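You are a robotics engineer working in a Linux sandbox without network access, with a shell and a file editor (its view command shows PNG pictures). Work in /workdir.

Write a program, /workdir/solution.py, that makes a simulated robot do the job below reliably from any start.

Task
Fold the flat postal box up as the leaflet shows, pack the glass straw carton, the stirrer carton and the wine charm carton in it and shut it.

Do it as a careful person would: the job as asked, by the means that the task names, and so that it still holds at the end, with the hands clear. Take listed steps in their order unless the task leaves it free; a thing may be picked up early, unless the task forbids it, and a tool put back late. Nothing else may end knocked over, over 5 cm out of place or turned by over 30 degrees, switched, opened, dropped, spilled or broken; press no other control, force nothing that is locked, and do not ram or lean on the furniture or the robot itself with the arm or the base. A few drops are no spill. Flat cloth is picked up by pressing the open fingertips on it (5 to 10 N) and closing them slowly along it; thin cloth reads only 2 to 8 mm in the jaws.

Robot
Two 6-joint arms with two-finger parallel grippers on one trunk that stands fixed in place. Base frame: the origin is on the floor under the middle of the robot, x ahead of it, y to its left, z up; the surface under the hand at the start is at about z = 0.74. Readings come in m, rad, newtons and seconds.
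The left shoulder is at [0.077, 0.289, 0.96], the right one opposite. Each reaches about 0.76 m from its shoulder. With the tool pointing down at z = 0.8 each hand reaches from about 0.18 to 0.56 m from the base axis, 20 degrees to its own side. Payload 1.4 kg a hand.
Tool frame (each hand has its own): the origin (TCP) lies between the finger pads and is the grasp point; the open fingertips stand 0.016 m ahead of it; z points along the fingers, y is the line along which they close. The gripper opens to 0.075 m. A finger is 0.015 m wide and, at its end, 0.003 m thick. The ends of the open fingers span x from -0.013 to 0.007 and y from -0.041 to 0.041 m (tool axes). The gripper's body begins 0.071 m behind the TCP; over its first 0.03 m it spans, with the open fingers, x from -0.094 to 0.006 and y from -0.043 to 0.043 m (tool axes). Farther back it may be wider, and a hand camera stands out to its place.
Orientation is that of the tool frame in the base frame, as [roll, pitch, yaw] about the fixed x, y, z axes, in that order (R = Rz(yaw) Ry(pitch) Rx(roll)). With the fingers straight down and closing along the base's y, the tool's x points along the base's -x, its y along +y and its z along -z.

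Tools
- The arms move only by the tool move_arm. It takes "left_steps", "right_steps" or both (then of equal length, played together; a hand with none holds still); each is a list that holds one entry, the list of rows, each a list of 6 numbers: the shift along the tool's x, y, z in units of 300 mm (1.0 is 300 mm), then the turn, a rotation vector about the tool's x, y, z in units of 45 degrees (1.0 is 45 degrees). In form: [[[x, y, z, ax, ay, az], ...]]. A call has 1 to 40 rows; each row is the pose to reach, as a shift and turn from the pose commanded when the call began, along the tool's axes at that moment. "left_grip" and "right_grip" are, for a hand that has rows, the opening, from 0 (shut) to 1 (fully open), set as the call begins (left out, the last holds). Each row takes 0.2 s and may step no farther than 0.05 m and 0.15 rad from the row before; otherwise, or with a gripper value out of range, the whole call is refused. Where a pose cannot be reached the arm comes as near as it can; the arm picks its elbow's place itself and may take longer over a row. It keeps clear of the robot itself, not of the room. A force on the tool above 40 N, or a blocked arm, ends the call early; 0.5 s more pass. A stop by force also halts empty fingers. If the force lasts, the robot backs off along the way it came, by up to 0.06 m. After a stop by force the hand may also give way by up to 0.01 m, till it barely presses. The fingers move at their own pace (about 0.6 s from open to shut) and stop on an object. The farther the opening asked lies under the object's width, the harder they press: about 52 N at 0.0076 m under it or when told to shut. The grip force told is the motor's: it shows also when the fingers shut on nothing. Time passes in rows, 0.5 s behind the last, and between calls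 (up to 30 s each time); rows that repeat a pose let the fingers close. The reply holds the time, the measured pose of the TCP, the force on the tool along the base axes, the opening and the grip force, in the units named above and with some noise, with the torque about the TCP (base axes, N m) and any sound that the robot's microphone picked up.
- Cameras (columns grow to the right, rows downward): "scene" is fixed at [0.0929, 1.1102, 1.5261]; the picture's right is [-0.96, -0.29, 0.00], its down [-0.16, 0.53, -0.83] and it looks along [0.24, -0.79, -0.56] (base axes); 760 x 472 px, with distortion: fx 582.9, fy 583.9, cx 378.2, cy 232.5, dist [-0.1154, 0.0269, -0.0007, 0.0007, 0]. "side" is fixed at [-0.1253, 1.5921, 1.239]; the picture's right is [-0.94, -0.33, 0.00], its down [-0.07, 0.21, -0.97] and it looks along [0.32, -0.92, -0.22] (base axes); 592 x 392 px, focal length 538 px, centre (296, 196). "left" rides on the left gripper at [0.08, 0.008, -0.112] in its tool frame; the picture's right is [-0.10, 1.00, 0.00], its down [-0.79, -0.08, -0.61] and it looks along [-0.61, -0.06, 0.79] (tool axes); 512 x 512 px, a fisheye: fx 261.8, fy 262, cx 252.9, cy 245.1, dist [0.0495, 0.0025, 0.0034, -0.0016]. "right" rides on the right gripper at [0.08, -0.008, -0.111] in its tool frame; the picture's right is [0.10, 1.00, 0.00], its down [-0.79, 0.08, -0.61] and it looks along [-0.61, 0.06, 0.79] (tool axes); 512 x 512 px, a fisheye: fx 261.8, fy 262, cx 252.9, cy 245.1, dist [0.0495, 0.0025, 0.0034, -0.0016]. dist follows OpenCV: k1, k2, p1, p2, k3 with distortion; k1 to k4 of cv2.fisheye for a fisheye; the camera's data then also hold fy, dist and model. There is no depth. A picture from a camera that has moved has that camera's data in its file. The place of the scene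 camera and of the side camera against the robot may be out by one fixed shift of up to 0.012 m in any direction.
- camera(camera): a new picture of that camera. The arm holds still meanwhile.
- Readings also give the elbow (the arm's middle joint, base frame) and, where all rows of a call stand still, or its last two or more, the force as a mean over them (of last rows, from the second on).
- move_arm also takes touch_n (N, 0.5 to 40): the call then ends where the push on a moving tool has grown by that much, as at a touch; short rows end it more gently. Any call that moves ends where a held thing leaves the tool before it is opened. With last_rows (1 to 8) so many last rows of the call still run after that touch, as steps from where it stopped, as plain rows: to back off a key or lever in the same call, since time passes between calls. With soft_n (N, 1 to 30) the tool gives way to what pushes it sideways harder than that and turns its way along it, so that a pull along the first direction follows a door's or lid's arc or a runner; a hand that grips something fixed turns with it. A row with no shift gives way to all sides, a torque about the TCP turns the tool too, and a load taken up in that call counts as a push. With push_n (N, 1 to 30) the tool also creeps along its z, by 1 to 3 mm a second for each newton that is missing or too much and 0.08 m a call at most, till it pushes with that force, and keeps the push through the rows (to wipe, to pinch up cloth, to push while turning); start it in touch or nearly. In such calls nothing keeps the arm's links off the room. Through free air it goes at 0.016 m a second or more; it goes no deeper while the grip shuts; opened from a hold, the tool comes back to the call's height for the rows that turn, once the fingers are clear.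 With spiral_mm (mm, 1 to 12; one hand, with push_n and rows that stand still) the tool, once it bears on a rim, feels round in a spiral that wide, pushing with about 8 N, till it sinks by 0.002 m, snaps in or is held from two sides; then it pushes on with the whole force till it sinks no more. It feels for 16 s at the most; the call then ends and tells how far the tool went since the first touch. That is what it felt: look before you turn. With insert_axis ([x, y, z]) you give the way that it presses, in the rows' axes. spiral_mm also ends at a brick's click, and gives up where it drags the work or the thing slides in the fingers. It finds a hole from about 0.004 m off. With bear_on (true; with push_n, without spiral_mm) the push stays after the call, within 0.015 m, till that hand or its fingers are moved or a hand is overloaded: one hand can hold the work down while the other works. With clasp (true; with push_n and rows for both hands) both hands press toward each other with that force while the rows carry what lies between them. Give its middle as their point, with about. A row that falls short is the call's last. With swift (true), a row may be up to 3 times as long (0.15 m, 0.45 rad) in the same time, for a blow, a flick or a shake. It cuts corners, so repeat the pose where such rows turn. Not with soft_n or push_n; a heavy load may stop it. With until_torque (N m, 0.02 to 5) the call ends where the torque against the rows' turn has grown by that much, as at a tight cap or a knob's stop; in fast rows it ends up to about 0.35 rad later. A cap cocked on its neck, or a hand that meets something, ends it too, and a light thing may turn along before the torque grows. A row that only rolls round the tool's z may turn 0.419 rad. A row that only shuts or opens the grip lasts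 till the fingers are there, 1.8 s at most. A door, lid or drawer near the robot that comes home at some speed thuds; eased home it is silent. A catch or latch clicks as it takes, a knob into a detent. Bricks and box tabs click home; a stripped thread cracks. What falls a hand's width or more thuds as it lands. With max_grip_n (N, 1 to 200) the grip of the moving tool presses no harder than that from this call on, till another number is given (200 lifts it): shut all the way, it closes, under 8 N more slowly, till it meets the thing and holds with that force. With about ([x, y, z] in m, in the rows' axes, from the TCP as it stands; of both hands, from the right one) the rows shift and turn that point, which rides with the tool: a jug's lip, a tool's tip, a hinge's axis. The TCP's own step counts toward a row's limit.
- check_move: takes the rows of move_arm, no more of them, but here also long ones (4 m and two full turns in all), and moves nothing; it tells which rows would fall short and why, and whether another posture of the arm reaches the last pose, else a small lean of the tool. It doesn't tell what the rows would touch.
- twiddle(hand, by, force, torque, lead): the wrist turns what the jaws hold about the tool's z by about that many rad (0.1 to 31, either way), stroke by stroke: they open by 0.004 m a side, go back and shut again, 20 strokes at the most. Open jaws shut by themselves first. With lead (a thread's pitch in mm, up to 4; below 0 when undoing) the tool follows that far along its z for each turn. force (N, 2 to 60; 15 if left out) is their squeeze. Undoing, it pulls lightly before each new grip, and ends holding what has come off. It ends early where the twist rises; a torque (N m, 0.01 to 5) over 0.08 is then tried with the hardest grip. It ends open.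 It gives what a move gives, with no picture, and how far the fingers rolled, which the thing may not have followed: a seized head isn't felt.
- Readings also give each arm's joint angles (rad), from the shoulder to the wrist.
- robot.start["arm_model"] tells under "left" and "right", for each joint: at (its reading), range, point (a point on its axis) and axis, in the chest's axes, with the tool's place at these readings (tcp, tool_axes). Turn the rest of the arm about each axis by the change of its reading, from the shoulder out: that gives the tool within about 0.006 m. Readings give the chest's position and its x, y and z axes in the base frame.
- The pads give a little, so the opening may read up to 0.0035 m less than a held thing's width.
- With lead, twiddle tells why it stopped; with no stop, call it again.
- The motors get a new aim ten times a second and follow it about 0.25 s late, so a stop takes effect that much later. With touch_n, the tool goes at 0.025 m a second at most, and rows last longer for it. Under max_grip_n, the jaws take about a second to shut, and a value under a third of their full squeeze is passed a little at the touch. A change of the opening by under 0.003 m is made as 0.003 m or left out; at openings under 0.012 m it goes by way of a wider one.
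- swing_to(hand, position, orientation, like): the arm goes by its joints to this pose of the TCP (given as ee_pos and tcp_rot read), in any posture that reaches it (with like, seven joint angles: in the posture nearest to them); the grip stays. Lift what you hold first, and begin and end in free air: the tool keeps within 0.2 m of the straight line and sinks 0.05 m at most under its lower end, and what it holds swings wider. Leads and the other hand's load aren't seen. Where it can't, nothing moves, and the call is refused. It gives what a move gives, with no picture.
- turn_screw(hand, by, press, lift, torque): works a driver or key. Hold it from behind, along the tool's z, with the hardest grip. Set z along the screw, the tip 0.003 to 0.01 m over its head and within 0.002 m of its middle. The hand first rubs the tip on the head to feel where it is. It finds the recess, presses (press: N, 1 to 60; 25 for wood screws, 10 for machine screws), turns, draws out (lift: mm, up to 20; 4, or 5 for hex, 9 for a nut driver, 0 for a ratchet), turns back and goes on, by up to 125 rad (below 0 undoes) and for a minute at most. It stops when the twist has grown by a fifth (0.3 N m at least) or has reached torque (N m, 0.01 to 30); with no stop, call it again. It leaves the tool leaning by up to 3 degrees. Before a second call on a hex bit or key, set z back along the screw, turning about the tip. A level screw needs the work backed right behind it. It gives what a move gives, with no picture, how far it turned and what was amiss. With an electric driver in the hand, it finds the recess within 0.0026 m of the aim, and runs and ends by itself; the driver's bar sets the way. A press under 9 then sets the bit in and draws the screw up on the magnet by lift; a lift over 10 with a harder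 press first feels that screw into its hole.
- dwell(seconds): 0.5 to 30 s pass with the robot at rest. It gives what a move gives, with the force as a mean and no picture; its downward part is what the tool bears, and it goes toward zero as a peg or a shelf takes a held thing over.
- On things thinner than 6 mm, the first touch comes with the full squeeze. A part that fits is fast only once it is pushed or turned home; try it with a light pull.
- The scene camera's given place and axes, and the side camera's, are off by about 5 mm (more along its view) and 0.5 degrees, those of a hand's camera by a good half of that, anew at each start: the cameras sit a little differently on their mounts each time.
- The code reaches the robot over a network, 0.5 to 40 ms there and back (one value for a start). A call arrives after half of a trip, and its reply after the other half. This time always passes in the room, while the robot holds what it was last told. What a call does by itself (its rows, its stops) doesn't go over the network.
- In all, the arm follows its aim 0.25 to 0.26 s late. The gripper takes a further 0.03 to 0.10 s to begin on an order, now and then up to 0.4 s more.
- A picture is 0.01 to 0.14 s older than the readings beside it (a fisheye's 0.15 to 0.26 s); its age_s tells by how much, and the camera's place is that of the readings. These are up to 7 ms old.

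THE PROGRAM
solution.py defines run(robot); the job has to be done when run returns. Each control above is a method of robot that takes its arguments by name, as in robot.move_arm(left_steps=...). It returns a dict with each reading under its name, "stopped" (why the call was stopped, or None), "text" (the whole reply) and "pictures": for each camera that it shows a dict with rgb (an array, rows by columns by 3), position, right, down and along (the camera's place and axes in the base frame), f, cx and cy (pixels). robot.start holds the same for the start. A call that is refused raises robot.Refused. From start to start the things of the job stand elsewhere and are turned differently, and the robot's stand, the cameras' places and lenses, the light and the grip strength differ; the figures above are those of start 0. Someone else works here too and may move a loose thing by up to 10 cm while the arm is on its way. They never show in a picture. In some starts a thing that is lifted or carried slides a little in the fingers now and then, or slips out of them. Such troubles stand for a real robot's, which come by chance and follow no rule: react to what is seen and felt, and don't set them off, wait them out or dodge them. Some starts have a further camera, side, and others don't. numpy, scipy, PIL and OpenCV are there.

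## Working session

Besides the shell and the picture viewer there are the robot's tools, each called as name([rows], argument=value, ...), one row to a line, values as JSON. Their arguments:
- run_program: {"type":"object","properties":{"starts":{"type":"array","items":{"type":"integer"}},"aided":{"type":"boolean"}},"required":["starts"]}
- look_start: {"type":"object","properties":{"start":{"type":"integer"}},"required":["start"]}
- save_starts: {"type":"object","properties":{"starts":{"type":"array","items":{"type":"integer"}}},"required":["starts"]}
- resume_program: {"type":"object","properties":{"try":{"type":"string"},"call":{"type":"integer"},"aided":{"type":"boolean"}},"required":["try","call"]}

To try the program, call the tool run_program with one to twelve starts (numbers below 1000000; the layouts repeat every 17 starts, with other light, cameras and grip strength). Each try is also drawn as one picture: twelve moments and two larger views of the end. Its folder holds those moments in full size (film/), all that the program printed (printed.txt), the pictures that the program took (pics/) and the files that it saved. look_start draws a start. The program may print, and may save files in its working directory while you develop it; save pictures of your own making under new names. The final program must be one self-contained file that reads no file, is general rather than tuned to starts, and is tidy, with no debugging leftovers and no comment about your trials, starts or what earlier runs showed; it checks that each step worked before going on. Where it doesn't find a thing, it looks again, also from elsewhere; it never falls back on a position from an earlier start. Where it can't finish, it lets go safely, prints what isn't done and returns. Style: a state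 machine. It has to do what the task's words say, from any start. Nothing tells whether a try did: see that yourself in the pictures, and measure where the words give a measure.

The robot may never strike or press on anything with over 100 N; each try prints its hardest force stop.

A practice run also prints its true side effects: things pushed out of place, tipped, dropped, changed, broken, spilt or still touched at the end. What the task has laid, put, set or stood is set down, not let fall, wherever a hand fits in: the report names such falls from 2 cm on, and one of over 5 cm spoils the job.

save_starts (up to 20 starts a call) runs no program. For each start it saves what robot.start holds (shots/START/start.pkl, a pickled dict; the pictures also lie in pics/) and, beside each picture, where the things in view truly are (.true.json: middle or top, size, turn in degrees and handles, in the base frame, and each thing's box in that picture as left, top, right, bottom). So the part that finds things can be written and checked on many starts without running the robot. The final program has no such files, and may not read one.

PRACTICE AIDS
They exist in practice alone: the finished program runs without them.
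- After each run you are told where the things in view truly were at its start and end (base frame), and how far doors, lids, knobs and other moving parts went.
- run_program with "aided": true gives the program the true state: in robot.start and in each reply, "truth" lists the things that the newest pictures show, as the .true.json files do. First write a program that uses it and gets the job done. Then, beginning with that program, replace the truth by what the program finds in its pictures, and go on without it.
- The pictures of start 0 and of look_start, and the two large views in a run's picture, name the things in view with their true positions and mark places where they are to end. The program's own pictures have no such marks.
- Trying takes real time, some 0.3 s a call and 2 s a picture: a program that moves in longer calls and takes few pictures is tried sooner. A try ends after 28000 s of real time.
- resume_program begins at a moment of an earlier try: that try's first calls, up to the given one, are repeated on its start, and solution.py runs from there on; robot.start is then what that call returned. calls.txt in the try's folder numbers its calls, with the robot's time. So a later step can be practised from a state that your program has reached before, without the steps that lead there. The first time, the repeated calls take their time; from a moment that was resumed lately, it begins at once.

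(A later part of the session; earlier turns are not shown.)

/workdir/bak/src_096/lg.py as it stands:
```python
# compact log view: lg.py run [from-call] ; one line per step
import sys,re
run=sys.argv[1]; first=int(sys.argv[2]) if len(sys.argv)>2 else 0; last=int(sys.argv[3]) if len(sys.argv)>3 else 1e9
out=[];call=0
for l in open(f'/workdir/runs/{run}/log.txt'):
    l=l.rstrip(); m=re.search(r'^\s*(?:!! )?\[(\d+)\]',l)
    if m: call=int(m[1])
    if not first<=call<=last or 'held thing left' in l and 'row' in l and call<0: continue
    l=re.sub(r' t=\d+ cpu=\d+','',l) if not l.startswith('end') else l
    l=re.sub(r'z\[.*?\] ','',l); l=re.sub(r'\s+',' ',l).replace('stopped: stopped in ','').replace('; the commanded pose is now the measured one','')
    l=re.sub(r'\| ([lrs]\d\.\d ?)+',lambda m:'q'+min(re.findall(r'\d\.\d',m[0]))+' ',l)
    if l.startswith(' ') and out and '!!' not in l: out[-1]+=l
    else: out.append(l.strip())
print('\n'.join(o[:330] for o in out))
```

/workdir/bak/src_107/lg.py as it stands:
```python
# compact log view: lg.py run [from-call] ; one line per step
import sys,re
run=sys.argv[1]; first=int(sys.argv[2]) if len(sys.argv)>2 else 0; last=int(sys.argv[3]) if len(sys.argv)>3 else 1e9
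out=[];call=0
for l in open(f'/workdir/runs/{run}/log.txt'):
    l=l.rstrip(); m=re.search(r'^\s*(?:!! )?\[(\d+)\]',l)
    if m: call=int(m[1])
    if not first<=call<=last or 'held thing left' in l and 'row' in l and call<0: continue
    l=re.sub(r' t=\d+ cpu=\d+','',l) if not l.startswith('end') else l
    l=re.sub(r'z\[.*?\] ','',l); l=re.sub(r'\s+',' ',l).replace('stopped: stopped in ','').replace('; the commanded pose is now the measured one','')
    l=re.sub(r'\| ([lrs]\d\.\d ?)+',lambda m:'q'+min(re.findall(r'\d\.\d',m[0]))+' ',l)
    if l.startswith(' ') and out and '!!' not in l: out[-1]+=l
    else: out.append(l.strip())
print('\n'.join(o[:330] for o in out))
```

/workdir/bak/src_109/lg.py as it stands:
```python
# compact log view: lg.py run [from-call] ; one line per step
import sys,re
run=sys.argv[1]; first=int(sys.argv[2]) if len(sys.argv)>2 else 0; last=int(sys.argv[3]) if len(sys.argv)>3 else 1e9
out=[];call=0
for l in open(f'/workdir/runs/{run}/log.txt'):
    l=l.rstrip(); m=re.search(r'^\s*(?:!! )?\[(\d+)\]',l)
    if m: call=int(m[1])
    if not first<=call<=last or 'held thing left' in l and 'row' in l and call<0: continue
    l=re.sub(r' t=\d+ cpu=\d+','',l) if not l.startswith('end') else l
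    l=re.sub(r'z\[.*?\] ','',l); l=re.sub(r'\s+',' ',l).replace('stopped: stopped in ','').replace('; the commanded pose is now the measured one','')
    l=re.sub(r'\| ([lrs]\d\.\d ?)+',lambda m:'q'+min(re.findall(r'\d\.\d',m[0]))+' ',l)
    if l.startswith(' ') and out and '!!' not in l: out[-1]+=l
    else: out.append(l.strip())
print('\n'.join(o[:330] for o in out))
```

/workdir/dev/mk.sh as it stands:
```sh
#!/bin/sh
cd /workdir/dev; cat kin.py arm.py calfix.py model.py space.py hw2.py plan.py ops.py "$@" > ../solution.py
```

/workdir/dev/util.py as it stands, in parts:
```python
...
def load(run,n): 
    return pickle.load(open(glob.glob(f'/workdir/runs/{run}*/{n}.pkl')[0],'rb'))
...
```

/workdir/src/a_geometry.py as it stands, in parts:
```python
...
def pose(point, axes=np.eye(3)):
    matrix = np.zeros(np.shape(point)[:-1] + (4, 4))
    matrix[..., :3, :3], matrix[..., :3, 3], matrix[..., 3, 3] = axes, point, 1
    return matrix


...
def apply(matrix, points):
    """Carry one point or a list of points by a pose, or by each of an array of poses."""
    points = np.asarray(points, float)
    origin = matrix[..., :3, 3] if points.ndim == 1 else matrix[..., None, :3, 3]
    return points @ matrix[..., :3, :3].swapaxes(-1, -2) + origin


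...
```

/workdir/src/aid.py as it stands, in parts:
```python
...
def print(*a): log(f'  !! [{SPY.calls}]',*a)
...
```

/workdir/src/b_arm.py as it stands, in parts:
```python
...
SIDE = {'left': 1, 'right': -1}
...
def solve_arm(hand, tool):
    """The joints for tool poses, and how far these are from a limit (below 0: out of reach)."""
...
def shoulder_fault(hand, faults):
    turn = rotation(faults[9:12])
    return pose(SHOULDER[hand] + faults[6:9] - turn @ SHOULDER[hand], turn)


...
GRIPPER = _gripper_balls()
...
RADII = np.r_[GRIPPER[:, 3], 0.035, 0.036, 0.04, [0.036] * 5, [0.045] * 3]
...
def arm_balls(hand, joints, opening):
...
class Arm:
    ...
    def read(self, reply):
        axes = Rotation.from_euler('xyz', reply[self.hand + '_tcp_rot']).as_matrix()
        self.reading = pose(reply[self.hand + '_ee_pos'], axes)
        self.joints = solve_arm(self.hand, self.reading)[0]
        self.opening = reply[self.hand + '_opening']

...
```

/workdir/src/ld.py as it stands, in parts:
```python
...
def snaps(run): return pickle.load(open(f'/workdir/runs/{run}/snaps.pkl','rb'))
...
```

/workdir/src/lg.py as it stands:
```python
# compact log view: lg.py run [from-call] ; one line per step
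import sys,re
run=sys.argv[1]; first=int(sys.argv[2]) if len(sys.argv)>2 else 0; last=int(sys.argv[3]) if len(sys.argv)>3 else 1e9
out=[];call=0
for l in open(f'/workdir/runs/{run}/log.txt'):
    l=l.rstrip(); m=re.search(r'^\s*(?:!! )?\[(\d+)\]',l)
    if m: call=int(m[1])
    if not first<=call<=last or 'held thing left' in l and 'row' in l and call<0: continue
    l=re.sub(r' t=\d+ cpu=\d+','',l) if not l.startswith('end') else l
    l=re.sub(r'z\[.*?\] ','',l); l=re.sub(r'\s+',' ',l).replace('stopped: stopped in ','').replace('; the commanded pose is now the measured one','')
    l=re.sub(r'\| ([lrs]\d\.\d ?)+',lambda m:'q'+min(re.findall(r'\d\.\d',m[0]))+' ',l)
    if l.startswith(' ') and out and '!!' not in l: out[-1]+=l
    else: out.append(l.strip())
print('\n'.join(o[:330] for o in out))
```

```bash
cd /workdir; cat > src/t24.py <<'E'
exec(open('/workdir/src/ld.py').read())
for run in sorted(glob.glob('/workdir/runs/'+sys.argv[1]+'*')):
    try: R=pickle.load(open(run+'/rec.pkl','rb')); S=snaps(run.split('/')[-1]); F={h:S[max(S)]['scene'][2]['arms'][h][2]['faults'] for h in SIDE}
    except: continue
    out=[]
    for k in R:
        r=k['r']; B={h:apply(shoulder_fault(h,F[h]),arm_balls(h,F[h][:6]+solve_arm(h,pose(r[h+'_ee_pos'],Rotation.from_euler('xyz',r[h+'_tcp_rot']).as_matrix()))[0],r[h+'_opening'])) for h in SIDE}
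        G=cdist(B['left'],B['right'])-RADII-RADII[:,None]; i,j=np.unravel_index(G.argmin(),G.shape)
        le=[a for a in r if 'leant' in a]; st=S[max([c for c in S if c<k['call']] or [0])]['state']
        if le or G.min()<0.016: out.append(f"{k['call']}{st[5:8]}:{G.min()*1e3:.0f}({i-len(GRIPPER)},{j-len(GRIPPER)}){le or ''}")
    print(run[-11:],*out)
E
python3 src/t24.py 1 | cut -c1-600; python3 src/tr.py 109_start22 536 562 | cut -c1-220
```

```text
/100_start0
101_start11
/101_start5 355ear:15(-1,-1) 356ear:15(-1,-1)
/101_start8 805win:8(-1,-1) 806win:5(-1,-1) 807win:5(-1,-1)
/101_start9
/102_start8
/103_start8
/106_start8
107_start12 361ear:15(-1,-1) 362ear:15(-1,-1)
/107_start3
/107_start4
/107_start6
108_start11
/108_start5
/109_start1 649fro:15(-14,-6) 656fro:12(-12,-30) 658fro:2(-13,-6) 659fro:16(-12,-9) 661fro:9(-12,-36)
109_start20
109_start22 546fro:11(-14,-6) 547fro:11(-14,-6) 554fro:8(-13,-16) 556fro:4(-13,-6) 557fro:11(-12,-12) 559fro:11(-12,-36)
109_start29 360ear:16(-1,-1) 361ear:16(-1,-1) 775win:13(5,2) 776win:12(5,2)
110_start19 530fro:14(-13,-6) 531fro:15(-12,-9) 534fro:6(-12,-22) 812bac:19(8,2)['the left forearm leant on something, up to 20 N'] 813bac:63(-14,-14)['the left forearm leant on something, up to 16 N']
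110_start24
110_start27
110_start31
110_start32
110_start33
110_start34 562fro:15(-14,-6) 569fro:10(-13,-22) 570fro:15(-13,-16) 571fro:4(-13,-6) 572fro:3(-13,-6) 831win:14(-14,-1) 832win:14(-14,-1)
536 mo 90 70 108 box(2.1,9.9,-0.8) | l [49.8 0.4 31. ] e[ 0.9 0.1 -2.7] F[0. 0. 0.] o0.0 | r [-77.4 -1. 13. ] e[ 1.8 2. -0.4] F[0. 0. 0.] o13.1 
537 mo 90 71 109 box(3.0,10.5,-0.5) | r [-77.4 -1. 13. ] e[3.5 0. 4.2] F[0. 0. 0.] o8.9 
538 mo 90 71 109 box(3.0,10.5,-0.5) | r [-77.4 -1. 13. ] e[2.6 1.5 2.9] F[ 0. 0. -18.] o8.9 
539 mo 90 71 109 box(3.0,10.5,-0.5) 
540 mo 90 71 109 box(3.0,10.5,-0.5) 
541 mo 90 71 109 box(3.0,10.5,-0.5) 
542 mo 90 71 109 box(3.0,10.5,-0.5) 
543 mo 90 71 109 box(9.0,5.2,0.4) | r [-74.9 0.4 15.9] e[ 6. -5.9 25.9] F[0. 0. 0.] o9.1 
544 mo 90 72 108 box(8.8,4.9,0.4) 
545 mo 90 76 103 box(16.0,3.8,0.4) | r [-74.9 0.4 15.9] e[ 22.2 -19.2 59.2] F[0. 0. 0.] o13.9 
546 mo 90 76 103 box(16.0,3.8,0.4) | r [-52.8 -18.7 13. ] e[ 26.6 -22.2 69.8] F[0. 0. 0.] o13.9 
547 mo 90 76 103 box(16.0,3.8,0.4) | r [-52.8 -18.7 13. ] e[ 28.8 -25.4 77.4] F[0. 0. 0.] o0.0 
548 mo 90 77 102 box(14.8,4.1,0.5) | r [-52.8 -18.7 13. ] e[ 7.4 -1.5 11.1] F[ 0. 0. -18.] o0.0 
549 mo 90 77 102 box(14.8,4.1,0.5) 
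550 mo 90 77 102 box(14.8,4.1,0.5) 
551 mo 90 77 102 box(14.8,4.1,0.5) | r [-45.4 -20.2 24. ] e[ 28.5 -27.6 95. ] F[0. 0. 0.] o0.0 
552 mo 90 77 102 box(14.8,4.1,0.5) 
553 mo 90 77 102 box(14.8,4.1,0.5) | r [-45.4 -20.2 24. ] e[ 29.8 -24.8 93.8] F[0. 0. 0.] o14.0 
554 mo 90 77 102 box(14.8,4.1,0.5) | r [-17. -46.5 13. ] e[ 7.8 -8.1 95.6] F[0. 0. 0.] o14.0 
555 mo 90 77 102 box(14.8,4.1,0.5) | r [-17. -46.5 13. ] e[ 15.5 -16. 123.3] F[0. 0. 0.] o0.0 
556 mo 90 77 102 box(14.8,4.1,0.5) | r [-17. -46.5 13. ] e[-5.4 0. 50.8] F[ 0. 0. -18.] o0.0 
557 mo 90 77 102 box(14.8,4.1,0.5) 
558 mo 90 77 102 box(14.8,4.1,0.5) | r [-33.8 -31.9 29. ] e[ 22.5 -20.4 127.1] F[0. 0. 0.] o0.0 
559 mo 90 77 102 box(14.8,4.1,0.5) | r [-33.8 -31.9 29. ] e[ 18.7 -15.7 120. ] F[0. 0. 0.] o49.9 
560 mo 90 77 102 box(14.8,4.1,0.5) | r [-33.8 -31.9 114. ] e[nan nan nan] F[0. 0. 0.] o49.9 
561 mo 90 77 102 box(14.8,4.1,0.5) | r [-84.6 41. 123.4] e[15.1 -7. 96.3] F[0. 0. 0.] o74.9 
562 sw 90 77 102 box(14.8,4.1,0.5) 
```

```bash
cd /workdir; sed -n 535,566p runs/109_start22/calls.txt | cut -c1-260; python3 - <<'E'
import pickle
R=pickle.load(open('/workdir/runs/109_start22/rec.pkl','rb'))
for k in R:
    if 536<=k['call']<=562: r=k['r']; print(k['call'],k['time'],r['right_ee_pos'],r['right_contact_force'],r['right_opening'],r['stopped'],{a:b for a,b in r.items() if 'reach' in a or 'heard' in a})
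E
python3 src/lg.py 109_start22 480 590
```

```text
535 985.3 s move_arm
536 986.2 s move_arm
537 987.6 s move_arm
538 988.9 s move_arm
539 989.6 s move_arm
540 990.3 s move_arm
541 991.1 s move_arm
542 991.8 s move_arm
543 993.9 s move_arm
544 995.0 s move_arm
545 996.4 s move_arm
546 997.3 s move_arm
547 998.8 s move_arm
548 1000.5 s move_arm
549 1001.2 s move_arm
550 1002.0 s move_arm
551 1004.1 s move_arm
552 1005.2 s move_arm
553 1006.5 s move_arm
554 1007.5 s move_arm
555 1009.0 s move_arm
556 1010.7 s move_arm
557 1011.7 s move_arm
558 1013.9 s move_arm
559 1015.4 s move_arm
560 1017.2 s move_arm
561 1022.0 s move_arm
562 1022.9 s swing_to
563 1023.9 s dwell
564 1023.9 s camera
565 1026.4 s move_arm
566 1027.4 s dwell
536 986.2 [0.4058, 0.0988, 0.7638] [-2.8, -4.1, 0.8] 0.0131 None {}
537 987.6 [0.4053, 0.0986, 0.7638] [-3.0, -5.9, 0.6] 0.0089 None {}
538 988.9 [0.404, 0.0976, 0.7627] [-2.7, -5.7, 7.6] 0.0089 None {'right hand out of reach, approached as far as the arm can': 'row 4 (row 4: the arm would meet the other arm; short by 0.013 m and 0.035 rad)'}
539 989.6 [0.404, 0.0976, 0.7627] [-2.3, -4.6, 8.4] 0.0089 None {'right hand out of reach, approached as far as the arm can': 'row 1 (row 1: the arm would meet the other arm; short by 0.013 m and 0.035 rad)'}
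540 990.3 [0.404, 0.0976, 0.7627] [-2.7, -4.2, 7.5] 0.0089 None {'right hand out of reach, approached as far as the arm can': 'row 1 (row 1: the arm would meet the other arm; short by 0.013 m and 0.035 rad)'}
541 991.1 [0.404, 0.0976, 0.7627] [-3.3, -5.2, 8.4] 0.0089 None {'right hand out of reach, approached as far as the arm can': 'row 1 (row 1: the arm would meet the other arm; short by 0.013 m and 0.035 rad)'}
542 991.8 [0.404, 0.0976, 0.7627] [-2.1, -5.1, 8.3] 0.0089 None {'right hand out of reach, approached as far as the arm can': 'row 1 (row 1: the arm would meet the other arm; short by 0.013 m and 0.035 rad)'}
543 993.9 [0.4115, 0.1059, 0.7926] [2.8, 4.2, -6.7] 0.0091 None {}
544 995.0 [0.4115, 0.1057, 0.7926] [2.5, 5.2, -8.0] 0.0089 None {}
545 996.4 [0.4232, 0.1222, 0.8232] [0.5, 0.7, -1.3] 0.0139 None {}
546 997.3 [0.4436, 0.1509, 0.831] [-0.2, -2.3, 0.3] 0.0139 None {}
547 998.8 [0.4448, 0.1519, 0.8328] [1.1, 1.6, 1.3] 0.0 None {}
548 1000.5 [0.4229, 0.1292, 0.7704] [-0.3, 1.0, 1.3] 0.0 None {'right hand out of reach, approached as far as the arm can': 'row 6 (row 6: the arm would meet the other arm; short by 0.017 m and 0.035 rad)'}
549 1001.2 [0.4229, 0.1292, 0.7703] [-0.1, -0.4, 1.2] 0.0 None {'right hand out of reach, approached as far as the arm can': 'row 1 (row 1: the arm would meet the other arm; short by 0.014 m and 0.035 rad)'}
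550 1002.0 [0.4229, 0.1292, 0.7703] [-0.4, -0.6, 0.7] 0.0 None {'right hand out of reach, approached as far as the arm can': 'row 1 (row 1: the arm would meet the other arm; short by 0.014 m and 0.035 rad)'}
551 1004.1 [0.4497, 0.1606, 0.8659] [8.2, 13.0, -0.4] 0.0 None {}
552 1005.2 [0.4486, 0.1606, 0.8646] [2.7, 2.2, -1.4] 0.0 None {}
553 1006.5 [0.4484, 0.1604, 0.8648] [3.5, 4.8, -0.5] 0.014 None {}
554 1007.5 [0.4576, 0.1679, 0.8557] [5.5, 9.4, -0.8] 0.014 None {}
555 1009.0 [0.4634, 0.1749, 0.8761] [1.6, 3.3, 0.9] 0.0 None {}
556 1010.7 [0.4489, 0.1534, 0.8075] [-4.1, -6.3, 1.8] 0.0 None {'right hand out of reach, approached as far as the arm can': 'row 6 (row 6: the arm is stretched; short by 0.014 m and 0.035 rad)'}
557 1011.7 [0.4356, 0.1414, 0.7749] [-0.4, -1.3, 0.1] 0.0 None {}
558 1013.9 [0.4555, 0.1646, 0.9021] [-4.4, -7.8, -3.1] 0.0 None {}
559 1015.4 [0.4521, 0.1596, 0.8954] [-3.5, -6.5, -3.8] 0.0499 None {}
560 1017.2 [0.4301, 0.1376, 0.9736] [-1.6, -3.4, -2.3] 0.0499 None {}
561 1022.0 [0.3746, 0.0932, 0.9609] [5.6, 8.5, 1.8] 0.0749 None {}
562 1022.9 [0.3693, 0.077, 0.8754] [-2.9, -3.3, -0.7] 0.0749 None {}
[491] rolling the front wall [528] row 2 (right hand): the held thing left the tool [538] right hand out of reac: row 4 (row 4: the arm would meet the other arm; short by 0.013 m and 0.035 rad) [539] right hand out of reac: row 1 (row 1: the arm would meet the other arm; short by 0.013 m and 0.035 rad) [540] right hand out of re
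[570] seating the front wall [576] heard: click, click plan 2.0 l at [ 0.41 0.2 94.24] -> ^90 | front 90/90 q0.9 err 8 1 0.2
[584] lifting wing_l plan 2.0 l at [ 0.41 0.2 94.52] -> ^33 | wing_l 11/14 q0.7 err 7 0 0.2
```

```bash
cd /workdir/src && wc -l *.py | tail -60 && cat mk.sh
```

```text
    17 t12.py
     8 t13.py
    19 t14.py
    12 t15.py
    17 t16.py
    22 t17.py
     6 t18.py
    10 t19.py
    11 t2.py
    32 t20.py
    12 t21.py
     5 t22.py
     9 t23.py
    11 t24.py
     9 t3.py
    16 t4.py
     9 t5.py
    22 t6.py
    11 t7.py
     8 t8.py
    14 t9.py
     6 tab.py
    20 tr.py
    19 truth.py
     3 v1.py
     5 v10.py
    37 v11.py
     6 v12.py
     8 v13.py
    11 v14.py
    12 v15.py
     8 v16.py
    12 v17.py
    19 v18.py
     7 v2.py
     9 v20.py
    13 v21.py
    12 v22.py
    11 v23.py
    23 v24.py
    14 v25.py
    22 v26.py
    15 v27.py
    13 v28.py
    23 v29.py
    12 v3.py
    23 v30.py
    38 v31.py
    12 v32.py
    13 v33.py
    22 v4.py
    34 v5.py
    22 v6.py
     8 v7.py
    12 v8.py
     7 v9.py
     5 variants.py
    40 voff.py
     0 x.py
  4113 total
#!/bin/sh
# mk.sh [extra dev files]
cd /workdir/src
python3 - "$@" <<'P'
import sys
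parts='a_geometry b_arm c_box d1_camera d2_edges d3_tracker d_room d4_scene e_motion f_planner g_steps e2_eyes h_job'.split()
text='\n\n\n'.join(open(f).read().strip('\n') for f in [p+'.py' for p in parts]+sys.argv[1:])+'\n'
compile(text,'solution.py','exec'); open('../solution.py','w').write(text)
P
```

```bash
cd /workdir/src && cat e_motion.py
```

```text
# ======================================================================== motion

PARK = {hand: Way([0.37, 0.08 + 0.31 * side, 1.03], about(Y, -20) @ DOWN) for hand, side in SIDE.items()}
EASY_JOINTS = LIMITS[0] + [0.12, 0.12, 0.8, 0.12, 0.12, 0.12], LIMITS[1] - 0.12


def rows_between(start, end):
    """Commanded poses from start to end, each within what one row may do."""
    change = inverse(start) @ end
    shift, turn = change[:3, 3], rotation_vector(change[:3, :3])
    count = int(max(norm(shift) / 0.048, norm(turn) / 0.145)) + 1
    return [start @ nudge(np.r_[shift, turn] * (k + 1) / count) for k in range(count)]


def row_of(change):
    return np.r_[change[:3, 3] / 0.3, rotation_vector(change[:3, :3]) / (np.pi / 4)].tolist()


class Hands:
    """Moves the two arms: round what stands on the table, and against the card with a given force."""

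    def __init__(self, robot, scene):
        self.robot, self.scene, self.arms = robot, scene, scene.arms
        self.time, self.heard = robot.start['time'], ''
        self.random = np.random.default_rng(0)

    def __getitem__(self, hand):
        return self.arms[hand]

    def call(self, control, **arguments):
        try:
            reply = getattr(self.robot, control)(**arguments)
        except self.robot.Refused as refusal:
            raise Trouble(f'{control} was refused: {refusal}') from refusal
        self.time = reply['time']
        self.heard += str(reply.get('heard', ''))
        for arm in self.arms.values():
            arm.read(reply)
        return reply

    def wait(self, seconds):
        self.call('dwell', seconds=seconds)

    def picture(self, camera):
        return self.robot.camera(camera=camera)['pictures'][camera]

    def move(self, paths, grips=None, step=0.025, turn=0.1, sense=None, **options):
        """Take each hand through its list of ways; `grips` are openings that are set as the move begins."""
        commands = {}
        for hand, ways in paths.items():
            arm, poses = self[hand], [self[hand].command]
            for goal in ways:
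                for way in arm.way.steps_to(goal, step, turn):
                    poses += rows_between(poses[-1], arm.aim(way, sense))
            commands[hand] = poses[1:]
        self.play(commands, grips or {}, options)

    def play(self, commands, grips, options):
        """Send commanded poses to the robot, and go on with them where a call ends early for no grave reason."""
        while commands:
            count = max(map(len, commands.values()))
            commands = {hand: poses + poses[-1:] * (count - len(poses)) for hand, poses in commands.items()}
            arguments, done = dict(options), min(count, 40)
            for hand, poses in commands.items():
                arguments[hand + '_steps'] = [[row_of(row) for row in inverse(self[hand].command) @ poses[:done]]]
                if hand in grips:
                    self[hand].grip = grips[hand]
                    arguments[hand + '_grip'] = grips[hand] / WIDE
            reply, grips = self.call('move_arm', **arguments), {}
            slip = re.search(r'row (\d+).*left the tool', reply['stopped'] or '')
            if slip and not self.scene.carried:
                done = min(int(slip[1]), done) - 1
                commands = {hand: commands.get(hand, [arm.command] * count) for hand, arm in self.arms.items()}
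                for arm in self.arms.values():
                    arm.command, arm.adrift = arm.reading, True
            else:
                done = self.rows_played(reply, done)
                for hand, poses in commands.items():
                    self[hand].command = poses[done - 1]
            commands = {hand: rows_between(self[hand].command, poses[done]) + poses[done + 1:]
                        for hand, poses in commands.items() if done < count}

    def rows_played(self, reply, sent):
        """Raises Trouble if the call was stopped, or if an arm fell well short of the row with which it ended."""
        shorts = np.array(re.findall(r'row (\d+):[^;]*; short by ([\d.]+) m and ([\d.]+) rad', reply['text']), float)
        if reply['stopped'] or (shorts.reshape(-1, 3)[:, 1:] > [0.02, 0.12]).any():
            for arm in self.arms.values():
                arm.forget_aim()
            raise Trouble(reply['stopped'] or 'an arm fell short of its way')
        for arm in self.arms.values():
            arm.adrift |= len(shorts) > 0
        return int(shorts[0, 0]) if len(shorts) else sent

    def grip(self, hand, opening, force=200):
        self.play({hand: [self[hand].command] * 3}, {hand: opening}, {'max_grip_n': force})

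    def settle(self, hand):
        """Give the arm its aim outright, since shifts from an unknown command would keep its error."""
        arm = self[hand]
        command = arm.aim(arm.way)
        like = np.insert(arm.joints, 2, 0).tolist()
        orientation = Rotation.from_matrix(command[:3, :3]).as_euler('xyz').tolist()
        reply = self.call('swing_to', hand=hand, position=command[:3, 3].tolist(), orientation=orientation, like=like)
        arm.command, arm.adrift = command, False
        self.rows_played(reply, 0)

    def route(self, hand, goal, opening):
        """Ways to the goal that keep clear of the box, the other arm and everything else."""
        scene, start = self.scene, self[hand].way
        other, panels = self[OTHER[hand]].balls, scene.box @ panel_poses(scene.angles)

        def clearance(joints):
            balls, radii = arm_balls(hand, joints, opening), RADII
            between_arms = apart(balls, other) - 0.015
            if scene.carried:
                load = apply(links_at(hand, joints).tool, scene.carried.balls)
                balls, radii = np.hstack([balls, load]), np.r_[RADII, [0.015] * load.shape[1]]
            gaps = np.minimum(panel_gaps(balls, panels).min(1), np.minimum(scene.room.gaps(balls), balls[..., 2] - TABLE))
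            return np.minimum((gaps - radii).min(1), between_arms), balls[:, 0]

        def raised(way, shift):
            return np.clip(solve_arm(hand, way.shifted(shift).tool)[0], *EASY_JOINTS)

        def detours():
            yield []
            park = raised(PARK[hand], NOTHING)
            for height in (0.05, 0.11, 0.18):
                first, last = raised(start, UP * height), raised(goal, UP * height)
                yield from ([first], [last], [first, last], [first, park, last])
            for k in range(150):
                shifts = self.random.normal([0, 0.04 * SIDE[hand], 0.1], 0.06, (2, 3))
                yield [raised(start, shifts[0])] + [park] * (k % 2) + [raised(goal, shifts[1])]

        ends = solve_arm(hand, np.array([start.tool, goal.tool]))[0]
        (end_gaps, end_tips), best, least_lack = clearance(ends), None, 0.012
        for detour in detours():
            corners, path = [ends[0], *detour, ends[1]], []
            for a, b in zip(corners, corners[1:]):
                count = int(np.abs((b - a) * [1.5, 1.5, 1.3, 1, 1, 0.6]).max() / 0.07) + 1
                path += list(np.linspace(a, b, count + 1)[1:])
            gaps, tips = clearance(np.array(path))
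            lack = (np.minimum(0.022, (end_gaps + 0.2 * cdist(tips, end_tips)).min(1)) - 0.003 - gaps).max()
            if lack < least_lack:
                best, least_lack = np.array(path), lack
            if lack <= 0:
                break
        if best is None:
            raise Trouble(f'there is no free way for the {hand} arm')
        return [Way(apply(tool, goal.at), tool[:3, :3], at=goal.at) for tool in links_at(hand, best).tool]

    def travel(self, hand, goal, opening=None):
        arm = self[hand]
        if opening is not None and opening < arm.grip:
            self.grip(hand, opening)
        grips = {} if opening in (None, arm.grip) else {hand: opening}
        ways = self.route(hand, goal, max(arm.opening, opening or 0))
        self.move({hand: ways}, grips, step=0.04, turn=0.14)
        if arm.adrift:
            self.settle(hand)

    def park(self, hand):
        if norm(self[hand].way.tool - PARK[hand].tool).max() > 0.002:
            self.travel(hand, PARK[hand])

    def press(self, hand, way):
        """Come down on a way from above, gently, and then push with its force."""
        above = [way.shifted(UP * height) for height in (0.012, 0.005, 0.001)]
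        self.move({hand: above + [way.pushing(-UP * 3), way]})

    def lift(self, hand, height=0.06):
        way = self[hand].way.shifted()
        self.move({hand: [way, way, way.shifted(UP * height)]})

    def follow(self, hand, stops, leeway, step=0.008):
        """Go through the stops, and make up for the arm's give by up to `leeway` along each of the box's axes."""
        arm, axes, ahead = self[hand], self.scene.box[:3, :3], np.zeros(3)
        for stop in stops:
            most = np.array(leeway(stop))
            for attempt in range(5):
                ahead = np.clip(ahead, -most, most)
                grips = {} if stop.opening == arm.grip else {hand: stop.opening}
                self.move({hand: [stop.way.adjusted(axes @ ahead)]}, grips, step=step)
                error = (arm.point - stop.way.point) @ axes
                ahead -= 0.7 * error
                if norm(error[most > 0.01]) < 0.004 + 0.001 * attempt:
                    break

    def push_round(self, hand, stops, name, step=0.006, keep=0.6, most=8):
        """Turn a panel through the stops, in steps from where the hand has got to, with the force that it takes.

        Returns whether the hand came to the end without slipping off.
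        """
        arm, ways = self[hand], [stop.way for stop in stops]
        normals = [self.scene.box[:3, :3] @ hinge(name, stop.angles).normal for stop in stops]
        marks = np.cumsum([0] + [norm(b.point - apply(a.tool, b.at)) for a, b in zip(ways, ways[1:])])
        end = marks[-1]

        def place(distance):
            position = np.interp(distance, marks, np.arange(len(ways)))
            i = min(int(position), len(ways) - 2)
            share = position - i
            return ways[i].toward(ways[i + 1], share), unit(normals[i] * (1 - share) + normals[i + 1] * share)

        aim, extra, offset = 0, 0, NOTHING
        for count in range(int(end / step * 1.6) + 12):
            way, normal = place(aim)
            before, after = place(min(aim, end - 0.002) - 0.004)[0], place(aim + 0.002)[0]
            tangent = unit(after.point - apply(before.tool, after.at))
            sense = (solve_arm(hand, after.tool)[0] - solve_arm(hand, before.tool)[0]) / 0.002 if count else None
            self.move({hand: [way.adjusted(offset, normal * extra)]}, step=step * 1.5, sense=sense)
            lag = (way.point - arm.point) @ tangent
            aside = arm.point - way.point + lag * tangent
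            if norm(aside) > 0.016 or lag < -0.025:
                return False
            if aim == end and lag < 0.003:
                return True
            if count:
                stiffness = 1 / ((jacobian(hand, arm.joints)[:, :3] @ normal) ** 2 / STIFFNESS).sum()
                extra = np.clip(extra + 0.6 * max(200, stiffness) * lag, -3, most)
            offset, aim = aside * keep, min(max(aim - lag, 0) + step, end)
        return False
```

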